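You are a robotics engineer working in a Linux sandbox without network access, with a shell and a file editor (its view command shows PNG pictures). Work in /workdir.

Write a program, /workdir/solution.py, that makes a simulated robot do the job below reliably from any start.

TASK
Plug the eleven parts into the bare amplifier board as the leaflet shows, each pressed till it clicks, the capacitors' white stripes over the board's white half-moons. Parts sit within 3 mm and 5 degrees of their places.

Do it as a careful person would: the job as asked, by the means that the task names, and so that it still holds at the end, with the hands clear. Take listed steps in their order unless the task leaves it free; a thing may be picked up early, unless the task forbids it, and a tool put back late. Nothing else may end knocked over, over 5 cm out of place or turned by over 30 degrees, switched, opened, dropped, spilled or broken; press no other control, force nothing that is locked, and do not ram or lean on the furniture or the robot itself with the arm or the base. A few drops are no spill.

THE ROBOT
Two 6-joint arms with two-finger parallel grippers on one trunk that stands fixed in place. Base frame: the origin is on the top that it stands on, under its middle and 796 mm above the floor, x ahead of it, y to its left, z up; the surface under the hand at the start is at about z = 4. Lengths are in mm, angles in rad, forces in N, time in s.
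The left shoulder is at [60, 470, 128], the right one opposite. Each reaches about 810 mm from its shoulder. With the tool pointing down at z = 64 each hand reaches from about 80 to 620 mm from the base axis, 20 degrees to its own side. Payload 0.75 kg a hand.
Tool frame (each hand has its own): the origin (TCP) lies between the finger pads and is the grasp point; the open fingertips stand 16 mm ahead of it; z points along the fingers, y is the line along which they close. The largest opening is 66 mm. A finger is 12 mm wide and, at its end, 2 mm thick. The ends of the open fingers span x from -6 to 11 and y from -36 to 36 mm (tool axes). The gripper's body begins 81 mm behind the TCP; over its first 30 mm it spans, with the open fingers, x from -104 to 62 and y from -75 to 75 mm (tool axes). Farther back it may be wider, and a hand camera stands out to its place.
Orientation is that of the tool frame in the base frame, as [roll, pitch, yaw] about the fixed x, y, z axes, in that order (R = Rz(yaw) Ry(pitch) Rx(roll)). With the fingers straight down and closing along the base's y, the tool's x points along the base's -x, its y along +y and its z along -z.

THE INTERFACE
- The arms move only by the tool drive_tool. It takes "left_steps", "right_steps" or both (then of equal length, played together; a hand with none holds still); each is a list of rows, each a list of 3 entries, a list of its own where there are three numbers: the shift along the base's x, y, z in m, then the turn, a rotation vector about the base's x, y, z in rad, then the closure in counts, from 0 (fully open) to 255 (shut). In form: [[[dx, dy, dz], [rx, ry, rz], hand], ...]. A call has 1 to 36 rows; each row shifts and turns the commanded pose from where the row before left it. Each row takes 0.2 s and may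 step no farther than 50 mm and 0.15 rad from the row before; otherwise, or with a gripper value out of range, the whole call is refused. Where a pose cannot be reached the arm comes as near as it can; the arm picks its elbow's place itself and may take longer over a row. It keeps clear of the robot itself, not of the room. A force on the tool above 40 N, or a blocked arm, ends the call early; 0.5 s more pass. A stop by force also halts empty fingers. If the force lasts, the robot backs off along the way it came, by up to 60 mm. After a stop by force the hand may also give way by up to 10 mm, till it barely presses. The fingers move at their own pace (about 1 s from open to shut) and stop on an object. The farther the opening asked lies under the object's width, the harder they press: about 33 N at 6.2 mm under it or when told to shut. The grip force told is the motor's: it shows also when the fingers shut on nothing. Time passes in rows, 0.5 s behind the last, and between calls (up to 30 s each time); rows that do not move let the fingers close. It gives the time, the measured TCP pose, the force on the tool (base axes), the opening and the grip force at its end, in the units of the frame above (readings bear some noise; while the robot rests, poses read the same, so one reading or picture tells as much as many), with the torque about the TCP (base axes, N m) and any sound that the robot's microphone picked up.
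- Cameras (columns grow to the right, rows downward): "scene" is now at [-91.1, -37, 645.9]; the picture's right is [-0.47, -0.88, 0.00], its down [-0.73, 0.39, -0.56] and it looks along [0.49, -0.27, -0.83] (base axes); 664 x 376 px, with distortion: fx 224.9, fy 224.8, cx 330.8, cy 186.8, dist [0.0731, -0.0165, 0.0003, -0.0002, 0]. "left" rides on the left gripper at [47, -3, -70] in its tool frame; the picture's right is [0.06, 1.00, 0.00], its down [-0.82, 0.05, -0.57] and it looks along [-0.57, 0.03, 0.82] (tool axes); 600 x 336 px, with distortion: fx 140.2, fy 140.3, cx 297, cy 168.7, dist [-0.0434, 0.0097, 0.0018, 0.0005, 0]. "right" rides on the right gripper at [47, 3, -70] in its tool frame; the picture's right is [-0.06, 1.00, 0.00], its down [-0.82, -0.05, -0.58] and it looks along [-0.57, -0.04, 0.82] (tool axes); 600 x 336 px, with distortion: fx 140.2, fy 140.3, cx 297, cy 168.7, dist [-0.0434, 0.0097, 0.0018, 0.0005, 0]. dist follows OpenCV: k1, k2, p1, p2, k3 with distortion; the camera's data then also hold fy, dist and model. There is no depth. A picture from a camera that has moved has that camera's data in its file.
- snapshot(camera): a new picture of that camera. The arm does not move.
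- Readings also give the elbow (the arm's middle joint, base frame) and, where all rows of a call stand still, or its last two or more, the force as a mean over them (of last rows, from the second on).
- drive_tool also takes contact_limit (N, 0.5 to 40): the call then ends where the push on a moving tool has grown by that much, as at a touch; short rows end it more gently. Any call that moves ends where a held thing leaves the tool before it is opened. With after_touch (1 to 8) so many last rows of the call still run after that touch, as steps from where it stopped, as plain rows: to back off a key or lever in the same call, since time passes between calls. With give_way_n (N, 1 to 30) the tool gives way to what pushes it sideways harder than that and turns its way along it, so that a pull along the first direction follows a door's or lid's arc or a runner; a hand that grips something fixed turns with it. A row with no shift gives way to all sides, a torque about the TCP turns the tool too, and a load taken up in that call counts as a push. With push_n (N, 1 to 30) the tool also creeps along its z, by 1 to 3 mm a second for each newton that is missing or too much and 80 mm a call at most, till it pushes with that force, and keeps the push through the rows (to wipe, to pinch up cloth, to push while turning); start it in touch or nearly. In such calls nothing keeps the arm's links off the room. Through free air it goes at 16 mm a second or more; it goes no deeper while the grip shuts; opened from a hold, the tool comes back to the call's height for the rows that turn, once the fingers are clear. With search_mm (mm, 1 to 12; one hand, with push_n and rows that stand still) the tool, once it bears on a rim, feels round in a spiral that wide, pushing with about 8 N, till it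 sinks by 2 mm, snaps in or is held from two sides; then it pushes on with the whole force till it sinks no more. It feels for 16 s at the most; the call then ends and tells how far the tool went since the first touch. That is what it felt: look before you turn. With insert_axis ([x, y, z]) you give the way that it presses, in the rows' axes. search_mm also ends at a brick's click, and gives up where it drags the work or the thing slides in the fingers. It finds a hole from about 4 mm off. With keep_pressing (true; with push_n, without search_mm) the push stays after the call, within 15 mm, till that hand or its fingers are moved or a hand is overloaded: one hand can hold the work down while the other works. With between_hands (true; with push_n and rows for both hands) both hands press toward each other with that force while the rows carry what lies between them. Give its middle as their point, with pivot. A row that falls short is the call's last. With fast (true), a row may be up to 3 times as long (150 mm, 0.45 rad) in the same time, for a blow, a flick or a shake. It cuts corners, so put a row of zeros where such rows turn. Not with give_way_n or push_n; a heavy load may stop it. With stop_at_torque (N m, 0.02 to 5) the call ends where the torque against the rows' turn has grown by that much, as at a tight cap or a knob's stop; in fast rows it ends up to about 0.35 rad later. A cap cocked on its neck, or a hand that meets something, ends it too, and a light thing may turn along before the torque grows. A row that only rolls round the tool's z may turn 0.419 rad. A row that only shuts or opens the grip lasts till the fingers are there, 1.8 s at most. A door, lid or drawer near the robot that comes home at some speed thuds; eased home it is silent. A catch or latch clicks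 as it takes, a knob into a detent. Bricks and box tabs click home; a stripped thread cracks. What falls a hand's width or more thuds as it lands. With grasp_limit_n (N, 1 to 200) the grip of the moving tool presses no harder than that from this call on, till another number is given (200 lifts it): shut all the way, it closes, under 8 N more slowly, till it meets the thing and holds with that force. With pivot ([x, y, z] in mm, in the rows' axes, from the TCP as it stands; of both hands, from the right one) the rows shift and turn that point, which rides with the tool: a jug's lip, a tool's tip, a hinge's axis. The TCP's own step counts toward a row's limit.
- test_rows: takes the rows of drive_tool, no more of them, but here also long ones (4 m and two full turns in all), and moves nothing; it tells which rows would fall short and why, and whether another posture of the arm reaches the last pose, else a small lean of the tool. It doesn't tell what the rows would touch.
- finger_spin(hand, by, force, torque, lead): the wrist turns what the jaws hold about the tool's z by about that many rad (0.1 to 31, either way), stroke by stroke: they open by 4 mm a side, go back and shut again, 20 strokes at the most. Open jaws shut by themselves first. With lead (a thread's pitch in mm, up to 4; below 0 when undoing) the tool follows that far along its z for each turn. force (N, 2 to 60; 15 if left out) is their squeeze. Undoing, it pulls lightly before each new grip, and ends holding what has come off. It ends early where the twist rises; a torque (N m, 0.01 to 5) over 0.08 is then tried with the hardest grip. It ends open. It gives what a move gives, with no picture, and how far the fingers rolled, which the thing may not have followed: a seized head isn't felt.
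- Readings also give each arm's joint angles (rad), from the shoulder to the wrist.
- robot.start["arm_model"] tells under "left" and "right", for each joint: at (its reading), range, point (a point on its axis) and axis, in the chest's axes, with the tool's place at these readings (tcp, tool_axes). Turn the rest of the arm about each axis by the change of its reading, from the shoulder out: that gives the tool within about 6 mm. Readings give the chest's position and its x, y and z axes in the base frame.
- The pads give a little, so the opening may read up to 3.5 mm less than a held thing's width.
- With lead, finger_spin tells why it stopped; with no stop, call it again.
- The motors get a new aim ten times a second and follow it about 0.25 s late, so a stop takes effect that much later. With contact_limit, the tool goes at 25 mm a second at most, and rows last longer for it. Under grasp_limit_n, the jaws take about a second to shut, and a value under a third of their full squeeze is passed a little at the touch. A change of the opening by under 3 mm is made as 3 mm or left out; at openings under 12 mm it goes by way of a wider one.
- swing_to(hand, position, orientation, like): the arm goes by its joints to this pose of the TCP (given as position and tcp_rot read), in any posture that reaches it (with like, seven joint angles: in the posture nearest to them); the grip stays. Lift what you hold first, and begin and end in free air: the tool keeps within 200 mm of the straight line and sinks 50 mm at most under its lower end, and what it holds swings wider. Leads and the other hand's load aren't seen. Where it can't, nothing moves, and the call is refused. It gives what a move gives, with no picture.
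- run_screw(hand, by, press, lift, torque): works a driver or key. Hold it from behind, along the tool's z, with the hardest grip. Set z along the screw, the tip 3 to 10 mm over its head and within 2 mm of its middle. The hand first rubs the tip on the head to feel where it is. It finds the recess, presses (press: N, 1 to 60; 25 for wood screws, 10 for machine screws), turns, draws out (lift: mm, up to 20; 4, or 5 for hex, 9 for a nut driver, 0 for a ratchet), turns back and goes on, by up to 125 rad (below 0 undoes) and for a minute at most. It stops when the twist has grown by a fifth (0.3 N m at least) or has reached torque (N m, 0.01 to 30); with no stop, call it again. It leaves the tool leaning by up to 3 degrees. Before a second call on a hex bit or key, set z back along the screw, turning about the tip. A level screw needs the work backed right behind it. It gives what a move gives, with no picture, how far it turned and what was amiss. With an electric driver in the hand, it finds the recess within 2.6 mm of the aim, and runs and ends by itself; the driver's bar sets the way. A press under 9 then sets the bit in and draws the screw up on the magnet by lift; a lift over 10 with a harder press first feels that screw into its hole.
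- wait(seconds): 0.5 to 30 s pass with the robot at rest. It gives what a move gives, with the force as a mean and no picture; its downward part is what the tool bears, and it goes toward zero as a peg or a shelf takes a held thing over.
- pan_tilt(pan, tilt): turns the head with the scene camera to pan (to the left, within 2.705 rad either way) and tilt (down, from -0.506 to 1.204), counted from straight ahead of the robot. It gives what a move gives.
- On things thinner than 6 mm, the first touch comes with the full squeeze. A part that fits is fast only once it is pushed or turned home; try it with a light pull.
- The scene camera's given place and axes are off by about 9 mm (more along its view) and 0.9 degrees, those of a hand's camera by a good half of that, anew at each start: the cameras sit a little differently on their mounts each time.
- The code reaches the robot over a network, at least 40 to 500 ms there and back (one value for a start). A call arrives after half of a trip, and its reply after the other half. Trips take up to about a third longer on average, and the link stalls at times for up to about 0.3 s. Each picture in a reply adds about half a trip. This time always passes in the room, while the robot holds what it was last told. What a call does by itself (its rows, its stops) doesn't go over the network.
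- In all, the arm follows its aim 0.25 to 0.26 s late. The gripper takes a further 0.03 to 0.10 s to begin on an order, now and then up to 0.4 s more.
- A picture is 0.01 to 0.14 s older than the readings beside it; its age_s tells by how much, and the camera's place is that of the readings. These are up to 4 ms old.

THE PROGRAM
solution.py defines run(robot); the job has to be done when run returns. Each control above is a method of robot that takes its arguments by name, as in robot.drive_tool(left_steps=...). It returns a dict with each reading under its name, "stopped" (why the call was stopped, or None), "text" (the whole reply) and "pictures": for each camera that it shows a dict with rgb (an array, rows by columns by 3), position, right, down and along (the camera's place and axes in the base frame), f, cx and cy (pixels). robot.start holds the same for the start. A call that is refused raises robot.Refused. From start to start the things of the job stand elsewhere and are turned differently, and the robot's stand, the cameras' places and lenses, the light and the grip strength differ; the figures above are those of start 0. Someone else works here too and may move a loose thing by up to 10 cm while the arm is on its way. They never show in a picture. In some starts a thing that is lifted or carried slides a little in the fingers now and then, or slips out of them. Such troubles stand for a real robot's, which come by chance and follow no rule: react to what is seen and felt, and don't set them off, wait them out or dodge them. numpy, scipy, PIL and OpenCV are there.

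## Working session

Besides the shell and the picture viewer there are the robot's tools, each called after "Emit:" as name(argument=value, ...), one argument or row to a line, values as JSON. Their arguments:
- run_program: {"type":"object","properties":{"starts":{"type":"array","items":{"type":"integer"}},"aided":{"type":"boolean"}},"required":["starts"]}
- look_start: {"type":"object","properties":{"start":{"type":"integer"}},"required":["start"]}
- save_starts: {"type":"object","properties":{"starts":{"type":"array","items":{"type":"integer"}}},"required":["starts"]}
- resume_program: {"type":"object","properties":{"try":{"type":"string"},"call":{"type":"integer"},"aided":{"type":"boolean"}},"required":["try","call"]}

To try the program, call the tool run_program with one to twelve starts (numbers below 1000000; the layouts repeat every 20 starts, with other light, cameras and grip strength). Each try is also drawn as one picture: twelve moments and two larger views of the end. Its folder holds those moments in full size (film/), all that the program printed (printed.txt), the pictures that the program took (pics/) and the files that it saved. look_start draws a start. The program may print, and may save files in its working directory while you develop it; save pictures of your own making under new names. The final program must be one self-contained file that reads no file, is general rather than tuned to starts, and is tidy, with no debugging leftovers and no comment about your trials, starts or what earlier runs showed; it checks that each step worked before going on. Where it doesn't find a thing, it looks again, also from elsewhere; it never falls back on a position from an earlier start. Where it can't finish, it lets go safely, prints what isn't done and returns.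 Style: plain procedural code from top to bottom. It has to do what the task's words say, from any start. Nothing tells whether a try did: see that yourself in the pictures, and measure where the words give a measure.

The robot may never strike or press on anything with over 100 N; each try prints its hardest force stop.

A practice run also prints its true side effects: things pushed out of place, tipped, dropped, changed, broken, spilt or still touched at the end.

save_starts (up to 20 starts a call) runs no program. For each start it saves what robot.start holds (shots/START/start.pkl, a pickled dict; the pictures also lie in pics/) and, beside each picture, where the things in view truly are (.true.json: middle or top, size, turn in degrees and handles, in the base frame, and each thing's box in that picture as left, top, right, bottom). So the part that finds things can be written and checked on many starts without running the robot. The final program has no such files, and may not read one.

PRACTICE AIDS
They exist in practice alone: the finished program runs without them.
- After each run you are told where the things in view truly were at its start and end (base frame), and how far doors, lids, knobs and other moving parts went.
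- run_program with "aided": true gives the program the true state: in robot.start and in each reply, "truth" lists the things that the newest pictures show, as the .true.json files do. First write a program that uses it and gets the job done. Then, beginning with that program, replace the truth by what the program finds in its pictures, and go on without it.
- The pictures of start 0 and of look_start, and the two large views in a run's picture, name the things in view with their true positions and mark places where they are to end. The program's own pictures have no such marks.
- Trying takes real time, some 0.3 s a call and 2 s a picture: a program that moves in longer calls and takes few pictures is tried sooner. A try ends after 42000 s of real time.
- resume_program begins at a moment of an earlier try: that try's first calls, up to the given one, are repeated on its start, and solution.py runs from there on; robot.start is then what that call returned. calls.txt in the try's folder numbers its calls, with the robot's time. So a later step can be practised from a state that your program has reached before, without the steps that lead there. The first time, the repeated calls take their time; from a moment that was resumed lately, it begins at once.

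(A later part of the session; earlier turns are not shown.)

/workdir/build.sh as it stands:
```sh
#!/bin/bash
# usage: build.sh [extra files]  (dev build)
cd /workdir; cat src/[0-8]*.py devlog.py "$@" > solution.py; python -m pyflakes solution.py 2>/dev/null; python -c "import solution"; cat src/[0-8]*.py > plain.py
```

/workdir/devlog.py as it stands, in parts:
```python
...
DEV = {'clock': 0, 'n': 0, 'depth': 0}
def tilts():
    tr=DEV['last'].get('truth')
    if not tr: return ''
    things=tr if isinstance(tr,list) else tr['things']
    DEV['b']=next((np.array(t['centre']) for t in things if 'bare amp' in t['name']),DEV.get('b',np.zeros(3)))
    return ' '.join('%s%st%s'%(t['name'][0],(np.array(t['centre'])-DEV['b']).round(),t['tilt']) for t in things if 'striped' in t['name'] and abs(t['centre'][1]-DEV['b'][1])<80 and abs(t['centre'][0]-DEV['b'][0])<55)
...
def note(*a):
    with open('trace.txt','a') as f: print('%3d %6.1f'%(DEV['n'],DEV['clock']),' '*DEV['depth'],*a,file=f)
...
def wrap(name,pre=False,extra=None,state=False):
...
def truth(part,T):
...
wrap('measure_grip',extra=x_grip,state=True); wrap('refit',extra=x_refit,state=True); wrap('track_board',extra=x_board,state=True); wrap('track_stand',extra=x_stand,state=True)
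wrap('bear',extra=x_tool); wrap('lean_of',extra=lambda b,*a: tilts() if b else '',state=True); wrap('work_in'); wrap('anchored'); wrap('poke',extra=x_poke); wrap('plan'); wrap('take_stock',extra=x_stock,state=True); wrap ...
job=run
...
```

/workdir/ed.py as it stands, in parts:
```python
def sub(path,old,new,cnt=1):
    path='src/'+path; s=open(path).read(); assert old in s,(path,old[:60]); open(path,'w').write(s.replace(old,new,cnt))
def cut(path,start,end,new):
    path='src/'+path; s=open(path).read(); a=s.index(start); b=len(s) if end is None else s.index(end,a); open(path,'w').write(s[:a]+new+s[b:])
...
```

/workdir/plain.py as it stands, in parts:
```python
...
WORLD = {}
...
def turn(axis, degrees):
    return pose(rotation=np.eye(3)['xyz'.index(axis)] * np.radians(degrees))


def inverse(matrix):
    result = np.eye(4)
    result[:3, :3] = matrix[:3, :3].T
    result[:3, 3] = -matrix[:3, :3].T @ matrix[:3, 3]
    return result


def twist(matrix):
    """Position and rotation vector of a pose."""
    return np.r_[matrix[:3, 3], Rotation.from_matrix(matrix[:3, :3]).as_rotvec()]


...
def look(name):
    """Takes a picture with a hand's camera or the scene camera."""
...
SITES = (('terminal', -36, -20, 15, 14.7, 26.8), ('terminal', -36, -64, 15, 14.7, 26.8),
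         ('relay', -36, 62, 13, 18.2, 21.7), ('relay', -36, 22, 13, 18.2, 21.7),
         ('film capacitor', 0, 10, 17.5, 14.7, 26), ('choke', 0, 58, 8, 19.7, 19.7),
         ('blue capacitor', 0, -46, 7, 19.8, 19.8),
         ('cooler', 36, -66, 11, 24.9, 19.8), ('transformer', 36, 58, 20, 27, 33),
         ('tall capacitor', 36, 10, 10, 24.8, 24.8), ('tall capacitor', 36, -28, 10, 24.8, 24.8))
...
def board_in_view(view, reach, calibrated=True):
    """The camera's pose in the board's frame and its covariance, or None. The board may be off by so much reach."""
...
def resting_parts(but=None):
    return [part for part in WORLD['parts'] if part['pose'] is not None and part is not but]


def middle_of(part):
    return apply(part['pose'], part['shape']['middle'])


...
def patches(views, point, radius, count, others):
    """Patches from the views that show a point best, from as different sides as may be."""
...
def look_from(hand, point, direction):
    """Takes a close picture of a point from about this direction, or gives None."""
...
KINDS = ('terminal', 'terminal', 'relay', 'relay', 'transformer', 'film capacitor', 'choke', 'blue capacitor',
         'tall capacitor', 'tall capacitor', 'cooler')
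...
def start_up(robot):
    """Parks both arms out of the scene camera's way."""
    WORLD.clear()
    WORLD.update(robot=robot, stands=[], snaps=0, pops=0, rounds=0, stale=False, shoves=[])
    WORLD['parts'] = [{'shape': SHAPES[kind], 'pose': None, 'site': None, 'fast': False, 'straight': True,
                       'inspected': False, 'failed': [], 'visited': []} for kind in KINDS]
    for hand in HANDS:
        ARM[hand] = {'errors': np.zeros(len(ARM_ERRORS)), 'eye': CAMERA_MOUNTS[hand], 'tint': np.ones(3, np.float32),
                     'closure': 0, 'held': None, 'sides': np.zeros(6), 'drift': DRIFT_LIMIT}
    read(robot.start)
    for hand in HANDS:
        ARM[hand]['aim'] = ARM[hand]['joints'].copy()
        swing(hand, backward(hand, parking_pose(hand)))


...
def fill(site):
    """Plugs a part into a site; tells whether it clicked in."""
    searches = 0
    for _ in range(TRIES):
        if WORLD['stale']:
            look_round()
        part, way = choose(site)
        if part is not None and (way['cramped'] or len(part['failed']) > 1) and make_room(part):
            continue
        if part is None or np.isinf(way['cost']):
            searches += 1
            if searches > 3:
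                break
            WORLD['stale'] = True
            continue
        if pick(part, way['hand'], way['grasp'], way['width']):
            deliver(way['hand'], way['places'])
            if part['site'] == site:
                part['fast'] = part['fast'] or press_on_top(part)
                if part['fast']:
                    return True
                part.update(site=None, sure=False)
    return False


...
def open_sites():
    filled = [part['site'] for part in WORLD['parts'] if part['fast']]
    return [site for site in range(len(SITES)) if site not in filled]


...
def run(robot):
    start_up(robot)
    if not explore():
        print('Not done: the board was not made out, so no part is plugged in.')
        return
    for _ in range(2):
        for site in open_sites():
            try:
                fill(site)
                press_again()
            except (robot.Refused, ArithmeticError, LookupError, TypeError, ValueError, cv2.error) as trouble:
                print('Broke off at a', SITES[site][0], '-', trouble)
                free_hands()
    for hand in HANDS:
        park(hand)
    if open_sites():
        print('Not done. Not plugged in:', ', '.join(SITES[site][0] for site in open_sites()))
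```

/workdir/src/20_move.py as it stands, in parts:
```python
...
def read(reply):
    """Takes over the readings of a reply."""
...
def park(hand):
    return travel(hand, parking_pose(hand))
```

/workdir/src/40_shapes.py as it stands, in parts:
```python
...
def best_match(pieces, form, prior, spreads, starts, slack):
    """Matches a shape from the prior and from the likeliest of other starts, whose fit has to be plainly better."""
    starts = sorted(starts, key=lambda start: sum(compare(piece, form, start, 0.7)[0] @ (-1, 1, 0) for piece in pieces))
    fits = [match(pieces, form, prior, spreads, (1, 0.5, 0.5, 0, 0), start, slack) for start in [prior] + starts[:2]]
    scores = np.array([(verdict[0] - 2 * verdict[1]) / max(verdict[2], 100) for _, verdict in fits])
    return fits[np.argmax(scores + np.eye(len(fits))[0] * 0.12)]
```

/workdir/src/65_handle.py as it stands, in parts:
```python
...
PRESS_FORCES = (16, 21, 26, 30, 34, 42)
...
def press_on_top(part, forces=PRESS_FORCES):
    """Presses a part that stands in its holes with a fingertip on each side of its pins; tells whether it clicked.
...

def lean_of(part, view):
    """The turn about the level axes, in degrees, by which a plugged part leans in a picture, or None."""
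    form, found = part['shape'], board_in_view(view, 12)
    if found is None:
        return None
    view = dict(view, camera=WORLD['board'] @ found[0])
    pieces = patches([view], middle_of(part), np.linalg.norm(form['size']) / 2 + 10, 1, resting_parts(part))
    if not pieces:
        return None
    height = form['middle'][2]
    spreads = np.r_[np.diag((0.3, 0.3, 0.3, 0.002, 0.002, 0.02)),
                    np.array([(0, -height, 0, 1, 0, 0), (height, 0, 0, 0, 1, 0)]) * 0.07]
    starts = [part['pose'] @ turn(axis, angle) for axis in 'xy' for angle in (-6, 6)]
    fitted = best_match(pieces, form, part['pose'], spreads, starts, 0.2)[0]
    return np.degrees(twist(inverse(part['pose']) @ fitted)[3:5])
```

```bash
cd /workdir; grep -n "^def " src/50_find.py src/40_shapes.py src/60_plan.py | cut -c1-150; sed -n '/^def look_from/,/^def [a-z_]*(.*/p;/^def patches/,/^def /p;/^def track_board/,/^def /p;/^def resting_parts/,/^def /p;/^def best_match/,/^def /p;/^def call_up/,/^def /p;/^def inspect/,/^def /p' src/*.py
```

```text
src/50_find.py:12:def fixtures():
src/50_find.py:16:def resting_parts(but=None):
src/50_find.py:20:def middle_of(part):
src/50_find.py:24:def lies_on(fixture, points):
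src/50_find.py:28:def floor_under(points):
src/50_find.py:37:def parts_mask(view):
src/50_find.py:47:def layers(views, points, images):
src/50_find.py:60:def typical(stack, share=0.5):
src/50_find.py:66:def mosaic(views, points):
src/50_find.py:70:def patches(views, point, radius, count, others):
src/50_find.py:91:def find_stand(views, colour, guess, reach):
src/50_find.py:110:def unlikeness(colours, material):
src/50_find.py:118:def likeness(view, material):
src/50_find.py:128:def peaks(votes, least):
src/50_find.py:134:def coloured_spots(views, form):
src/50_find.py:147:def blocked_spots(views):
src/50_find.py:159:def lying_attitudes(form, point):
src/50_find.py:166:def laid(form, bearing, point):
src/50_find.py:172:def upright(placed):
src/50_find.py:176:def spreads_at(form, placed, lying=(6, 6, 2, 0.1, 0.1, 0.3)):
src/50_find.py:183:def colour_match(piece, form, labels, distance):
src/50_find.py:197:def sweep(pieces, form, placed, shifts):
src/50_find.py:212:def guesses(views, form, point, others, reach=18):
src/50_find.py:232:def recognise(views, form, rough, others):
src/50_find.py:244:def merit(form, placed, verdict):
src/50_find.py:254:def difference(form, first, second):
src/50_find.py:261:def adopt(part, fits):
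src/50_find.py:270:def search(views):
src/50_find.py:303:def find_leaflet(views):
src/50_find.py:320:def map_points():
src/50_find.py:324:def bench_map(views):
src/50_find.py:347:def height_map(but=None):
src/50_find.py:364:def call_up(hand):
src/50_find.py:371:def survey(hand, twisted=0.0):
src/50_find.py:382:def nearer_hand(point):
src/50_find.py:386:def look_from(hand, point, direction):
src/50_find.py:404:def examine(part):
src/50_find.py:424:def inspect(part):
src/50_find.py:440:def rested(form, placed):
src/50_find.py:446:def refit(part, views, slack=0.05):
src/50_find.py:467:def move_fixture(old, new, parts):
src/50_find.py:473:def track_board(view, reach):
src/50_find.py:493:def locate_board(hand):
src/50_find.py:505:def track_stand(stand, view, point):
src/50_find.py:530:def take_stock(views):
src/50_find.py:545:def look_round():
src/40_shapes.py:15:def prism(material, outline, bottom, top):
src/40_shapes.py:25:def block(material, depth, width, bottom, top, x=0.0, y=0.0):
src/40_shapes.py:30:def arc(radius, degrees):
src/40_shapes.py:34:def rod(material, diameter, bottom, top, y=0.0, sides=16):
src/40_shapes.py:39:def can(material, diameter, height):
src/40_shapes.py:45:def shape(kind, size, key, solids):
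src/40_shapes.py:85:def patch(view, point, radius, others=(), shade=1.0):
src/40_shapes.py:105:def cast(piece, form, placed):
src/40_shapes.py:131:def materials(form):
src/40_shapes.py:136:def palette(form):
src/40_shapes.py:145:def ribbing(piece, form, labels):
src/40_shapes.py:154:def compare(piece, form, placed, blur=0.0):
src/40_shapes.py:210:def match(pieces, form, prior, spreads, blurs, start=None, slack=0.6):
src/40_shapes.py:238:def best_match(pieces, form, prior, spreads, starts, slack):
src/60_plan.py:13:def roll_of(form, placed):
src/60_plan.py:18:def grasps(form, placed):
src/60_plan.py:40:def clearance_maps(part):
src/60_plan.py:45:def crowding(tools, widths, maps):
src/60_plan.py:61:def awkwardness(hand, tools):
src/60_plan.py:69:def ratings(placed, on_board, tools, widths, maps):
src/60_plan.py:82:def place_pose(place):
src/60_plan.py:89:def board_places(part, site):
src/60_plan.py:94:def slot_places(part, maps):
src/60_plan.py:102:def side_attitudes(part, yaws):
src/60_plan.py:108:def groove_places(part, maps):
src/60_plan.py:117:def table_spots(heights):
src/60_plan.py:127:def table_places(part, maps):
src/60_plan.py:137:def plan(part, site):
src/60_plan.py:171:def destination(hand, part, places):
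def best_match(pieces, form, prior, spreads, starts, slack):
    """Matches a shape from the prior and from the likeliest of other starts, whose fit has to be plainly better."""
    starts = sorted(starts, key=lambda start: sum(compare(piece, form, start, 0.7)[0] @ (-1, 1, 0) for piece in pieces))
    fits = [match(pieces, form, prior, spreads, (1, 0.5, 0.5, 0, 0), start, slack) for start in [prior] + starts[:2]]
    scores = np.array([(verdict[0] - 2 * verdict[1]) / max(verdict[2], 100) for _, verdict in fits])
    return fits[np.argmax(scores + np.eye(len(fits))[0] * 0.12)]


# ---------------------------------------------------------------- finding the stands and the parts

# In the bench's frame, which is where the board lies at first.
TABLE_TOP = -25.6
MAT_TOP = -21.6
MAT_FRONT = -72.0
STAND_TOP = -9.2


def fixtures():
def resting_parts(but=None):
    return [part for part in WORLD['parts'] if part['pose'] is not None and part is not but]


def middle_of(part):
def patches(views, point, radius, count, others):
    """Patches from the views that show a point best, from as different sides as may be."""
    offers = []
    for view in views:
        column, row = np.round(project(view, point)).astype(int)
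        sight = view['camera'][:3, 3] - point
        distance = np.linalg.norm(sight)
        if 0 <= row < view['free'].shape[0] and 0 <= column < view['free'].shape[1] and view['free'][row, column] \
                and sight[2] > 0.4 * distance:
            offers.append([distance, sight / distance, view])
    pieces = []
    while offers and len(pieces) < count:
        _, direction, view = offers.pop(int(np.argmin([offer[0] for offer in offers])))
        piece = patch(view, point, radius, others)
        if piece is not None and piece['shown'].mean() > 0.5:
            pieces.append(piece)
            for offer in offers:
                offer[0] *= 1 + 0.5 * np.exp(-np.sum((offer[1] - direction) ** 2) / 0.15)
    return pieces


def find_stand(views, colour, guess, reach):
def call_up(hand):
    """Makes room for a hand by parking the other one."""
    other = HANDS[1 - HANDS.index(hand)]
    if tool_pose(other)[1, 3] * SIDE[other] < 330 or tool_pose(other)[2, 3] < 200:
        park(other)


def survey(hand, twisted=0.0):
def look_from(hand, point, direction):
    """Takes a close picture of a point from about this direction, or gives None."""
    options = list(itertools.product(range(-180, 180, 30), (-35, -15, 5, 30), (12, 30), (110, 125, 145, 175, 220)))
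    goals = np.array([aimed(hand, point, distance, attitude(yaw, pitch), drop)
                      for yaw, pitch, drop, distance in options])
    joints = joints_for(hand, goals)
    distances = np.array(options)[:, 3]
    sights = ((goals @ ARM[hand]['eye'])[:, :3, 3] - point) / distances[:, None]
    costs = np.linalg.norm(sights - direction / np.linalg.norm(direction), axis=1) + distances / 150 \
        + 0.05 * abs(joints - ARM[hand]['joints']).max(1)
    good = reachable(joints, 0.08) & (headroom(widened(height_map(), 10), goals, hand_points(hand)) > 16)
    call_up(hand)
    for index in [index for index in np.argsort(costs) if good[index]][:4]:
        if travel(hand, goals[index]):
            return look(hand)
    return None


def examine(part):
def inspect(part):
    """Examines a part, also where it has got to nearby. Where it is not found, its pose becomes None."""
    part['inspected'] = True
    for _ in range(2):
        expected = middle_of(part)
        views = examine(part)
        stayed = np.linalg.norm(middle_of(part) - expected) < 8 and not part['failed']
        if len(views) < 2 or part['merit'] >= (0.55 if stayed else 0.75):
            return
        part['pose'] = None
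        search(views)
        if part['pose'] is None:
            break
    part['pose'], WORLD['stale'] = None, True


def rested(form, placed):
def track_board(view, reach):
    """Corrects the pose of the board, and of the parts in it, from a picture; tells whether it was seen."""
    found = board_in_view(view, reach)
    if found is None:
        return False
    whiten = np.linalg.cholesky(np.linalg.inv(found[1] + np.diag([0.05] * 3 + [0.0005] * 3) ** 2)).T
    level = shift(z=WORLD['bench'][2, 3] - WORLD['board'][2, 3]) @ WORLD['board']

    def board(unknowns):
        return level @ pose(unknowns[:3] * (reach / 3, reach / 3, 0.6), unknowns[3:] * (0.002, 0.002, reach / 400))

    def residuals(unknowns):
        return np.r_[whiten @ twist(inverse(board(unknowns) @ found[0]) @ view['camera']), unknowns]

    values = fit(residuals, np.zeros(6), 6) * (1, 1, 1, 0, 0, 1)
    inside = [part for part in resting_parts() if part['site'] is not None]
    WORLD['board'] = move_fixture(WORLD['board'], board(values), inside)
    return True


def locate_board(hand):
```

```bash
cd /workdir; cat ed.py; cat chk.py | head -20; cat ps.sh
```

```text
def sub(path,old,new,cnt=1):
    path='src/'+path; s=open(path).read(); assert old in s,(path,old[:60]); open(path,'w').write(s.replace(old,new,cnt))
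def cut(path,start,end,new):
    path='src/'+path; s=open(path).read(); a=s.index(start); b=len(s) if end is None else s.index(end,a); open(path,'w').write(s[:a]+new+s[b:])
B,M,E,H,F,P,G,J='10_base.py','20_move.py','30_see.py','40_shapes.py','50_find.py','60_plan.py','65_handle.py','70_main.py'
import ast,builtins,collections,sys
t=ast.parse(open('plain.py').read())
top={}
for n in t.body:
    if isinstance(n,ast.FunctionDef): top[n.name]=n
    elif isinstance(n,ast.Assign):
        for x in n.targets: top[x.id]=n
    elif isinstance(n,(ast.Import,ast.ImportFrom)):
        for a in n.names: top[a.asname or a.name]=n
used=collections.Counter(n.id for n in ast.walk(t) if isinstance(n,ast.Name) and isinstance(n.ctx,ast.Load))
print('unused top',[k for k in top if not used[k]])
for f in t.body:
    if not isinstance(f,ast.FunctionDef): continue
    st={n.id for n in ast.walk(f) if isinstance(n,ast.Name) and isinstance(n.ctx,ast.Store)}|{a.arg for n in ast.walk(f) if isinstance(n,ast.arguments) for a in n.args}|{n.name for n in ast.walk(f) if isinstance(n,(ast.FunctionDef,ast.ExceptHandler)) and n is not f}
    ld={n.id for n in ast.walk(f) if isinstance(n,ast.Name) and isinstance(n.ctx,ast.Load)}
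    if st-ld-{'_',None}: print(f.name,'unused',st-ld-{'_',None})
    if ld-st-set(top)-set(dir(builtins)): print(f.name,'UNDEFINED',ld-st-set(top)-set(dir(builtins)))
    if st&set(top): print(f.name,'shadows',st&set(top))
#!/bin/bash
# ps.sh RUN : one line per pick
grep -E "> pick|< pick = False|> put|poke|bear .* (16|21|26|30|34|42) =|snap|pop|press_on_top|> look_round|> set_aside|stopped|Error|travel failed" runs/$1/trace.txt | awk '
/> pick/{split($5,a,"@"); k=a[1]; h="?"; if($0~/ left /)h="l"; if($0~/ right /)h="r"; match($0,/\]\/[0-9]+\//); printf "\n%s %ds %s%s/%s", $1,$2,k,substr($0,RSTART+1,RLENGTH-2),h; next}
/< pick = False/{printf " MISS"; next}
/> put/{printf " >%s:", substr($6,1,2); next}
/> press_on_top/{printf " TOP:"; next}
/> look_round/{printf " LOOK"; next}
/> set_aside/{printf " ASIDE"; next}
/travel failed/{printf " tf"; next}
/stopped/{printf " STOP"; next}
/Error/{printf " ERR"; next}
/poke/{match($0,/ z [-0-9.]+/); z=substr($0,RSTART+3,RLENGTH-3); printf " %s", z; next}
/bear/{match($0,/\] [0-9]+ =/); F=substr($0,RSTART+2,RLENGTH-4); printf " B%s", F; next}
/snap/{printf " SNAP"} /pop/{printf " POP"}'; echo
```

```bash
cd /workdir; cat > p19.py <<'EOF'
from ed import *
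cut(G,'def lean_of(part, view):',None,'''def lean_of(part, view):
    """The angle, in degrees, by which a plugged part leans in a picture, or None."""
    form, found = part['shape'], view and board_in_view(view, 12)
    if found is None:
        return None
    view = dict(view, camera=WORLD['board'] @ found[0])
    pieces = patches([view], middle_of(part), np.linalg.norm(form['size']) / 2 + 10, 1, resting_parts(part))
    if not pieces:
        return None
    height = form['middle'][2]
    spreads = np.r_[np.diag((0.3, 0.3, 0.3, 0.002, 0.002, 0.02)),
                    np.array([(0, -height, 0, 1, 0, 0), (height, 0, 0, 0, 1, 0)]) * 0.07]
    starts = [part['pose'] @ turn(axis, angle) for axis in 'xy' for angle in (-6, 6)]
    fitted = best_match(pieces, form, part['pose'], spreads, starts, 0.2)[0]
    return np.degrees(np.hypot(*twist(inverse(part['pose']) @ fitted)[3:5]))


def measure_lean(part):
    """How far a plugged part leans, seen from over it or else from a side; infinity where no picture tells."""
    lean = lean_of(part, look('right'))
    for direction in ((-1, 0, 1.3), (0, -1, 1.3)):
        if lean is None:
            lean = lean_of(part, look_from('right', middle_of(part), np.array(direction)))
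    return np.inf if lean is None else lean


def straighten(part):
    """Presses on a round part while it leans, since its latch also takes it at a slant."""
    part['lean'] = measure_lean(part)
    for _ in range(2):
        if part['lean'] > 2.7 and part['fast']:
            press_on_top(part, PRESS_FORCES[:3])
            part['lean'] = measure_lean(part) if part['fast'] else 0.0
''')
sub(J,"""                part['fast'] = part['fast'] or press_on_top(part)
""","""                part['fast'] = part['fast'] or press_on_top(part)
                if part['fast'] and part['shape']['round']:
                    straighten(part)
""")
sub(J,"""'inspected': False, 'failed': [], 'visited': []} for kind in KINDS]""","""'inspected': False, 'failed': [], 'visited': [], 'lean': 0.0} for kind in KINDS]""")
sub(J,"""        print('Not done. Not plugged in:', ', '.join(SITES[site][0] for site in open_sites()))""",
"""        print('Not done. Not plugged in:', ', '.join(SITES[site][0] for site in open_sites()))
    for part in WORLD['parts']:
        if part['fast'] and part['lean'] > 5:
            print('Not done: a', part['shape']['kind'], 'is plugged in, but was not seen to stand straight.')""")
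EOF
python p19.py
python - <<'EOF'
s=open('devlog.py').read()
s=s.replace("wrap('lean_of',extra=lambda b,*a: tilts() if b else '',state=True)","wrap('lean_of',extra=lambda b,p,*a: truth(p,p['pose'])+DEV.get('verdict','') if b else '',state=True); wrap('straighten',True)")
open('devlog.py','w').write(s)
EOF
cat > exp8.py <<'EOF'


_fill=fill
def fill(site):
    r=_fill(site)
    if r:
        part=[p for p in WORLD['parts'] if p['site']==site][0]
        if not part['shape']['round']: note('OTHER'); lean_of(part,look('right'))
    return r
_job=job
def job(robot):
    _job(robot)
    note('FINAL')
    for part in WORLD['parts']:
        if part['fast'] and part['shape']['round']:
            lean_of(part,look_from('right',middle_of(part),np.array((-1,0,1.6))))
    park('right'); look('scene')
EOF
./build.sh exp8.py; python chk.py; awk 'length>120' src/*.py; grep -n "'round'" src/40_shapes.py; sed -n 45,83p src/40_shapes.py
```

```text
unused top ['run']
54:            'round': size[0] == size[1], 'turns': (0,) if kind in STRIPED else (0, 180)}
def shape(kind, size, key, solids):
    """A part's frame lies in the middle of its underside, with the pins along y, as on the board."""
    spacing = next(site[3] for site in SITES if site[0] == kind)
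    pins = [rod('metal', 1.8, -PIN_LENGTH, 0, y, 5) for y in (-spacing / 2, spacing / 2)]
    points = np.concatenate([solid['corners'] for solid in solids])
    body = points[ConvexHull(points).vertices]
    tips = np.array([(0, y, -PIN_LENGTH) for y in (-spacing / 2, spacing / 2)])
    return {'kind': kind, 'size': np.array(size, float), 'key': key, 'solids': solids + pins, 'body': body,
            'tips': tips, 'hull': np.r_[body, tips], 'middle': np.array([0, 0, size[2] / 2]),
            'round': size[0] == size[1], 'turns': (0,) if kind in STRIPED else (0, 180)}


SHAPES = {part['kind']: part for part in (
    shape('terminal', (12, 24, 16), 'green',
          [block('green', 12, 24, 0, 16)] + [block('black', 12.2, 5.8, 3.2, 7.5, 0, y) for y in (-6, 6)]
          + [rod('metal', 7.2, 15, 17, y, 8) for y in (-6, 6)]),
    shape('relay', (15.5, 19, 18), 'orange', [block('orange', 15.5, 19, 0, 18.1), block('white', 8.5, 12.5, 17, 18.3)]),
    shape('film capacitor', (12, 23, 19), 'red', [block('red', 12, 23, 0, 19)]),
    shape('choke', (16, 16, 19), 'copper',
          [rod('black', 15.6, 0, 2.6), rod('copper', 15, 2.6, 15.6), rod('black', 15.6, 15.6, 19)]),
    shape('blue capacitor', (13, 13, 22), 'blue', can('blue', 13.1, 21.7)),
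    shape('tall capacitor', (18, 18, 31), 'black', can('black', 17.7, 31)),
    shape('cooler', (22, 17, 28), 'metal',
          [block('gap', 20.4, 7, 0, 27, 0, y) for y in (-4.5, 4.5)] + [block('white', 20.4, 3.4, 0, 28)]
          + [block('white', 1.6, 17, 0, 28, x) for x in np.linspace(-10.2, 10.2, 6)]),
    shape('transformer', (24, 30, 24), 'yellow',
          [block('black', 24.3, 27.5, 0, 4), block('black', 12.6, 29.6, 1, 23.4), block('yellow', 8.7, 30, 7.6, 23.6),
           block('yellow', 24, 20, 3, 21.4)]))}

# A stand's frame lies in the middle of its top. Its two slots run along y.
SLOTS = (-30, 30)
STAND_SIZE = (58, 75)
STANDS = {colour: {'kind': 'stand', 'middle': np.zeros(3), 'hull': corners((-58, 58), (-75, 75), (-12, 0)),
                   'solids': [block(colour, depth, 150, -12, 0, x) for depth, x in ((26, -45), (56, 0), (26, 45))]
                   + [block('black', 4, 150, -12, -0.1, x) for x in SLOTS]} for colour in ('pink', 'white')}
HOLDER = {'hull': corners((-61, 61), (-96, 96), (-21, 0)), 'solids': [block('black', 122, 192, -21, 0)]}


# ---------------------------------------------------------------- matching shapes to pictures
```

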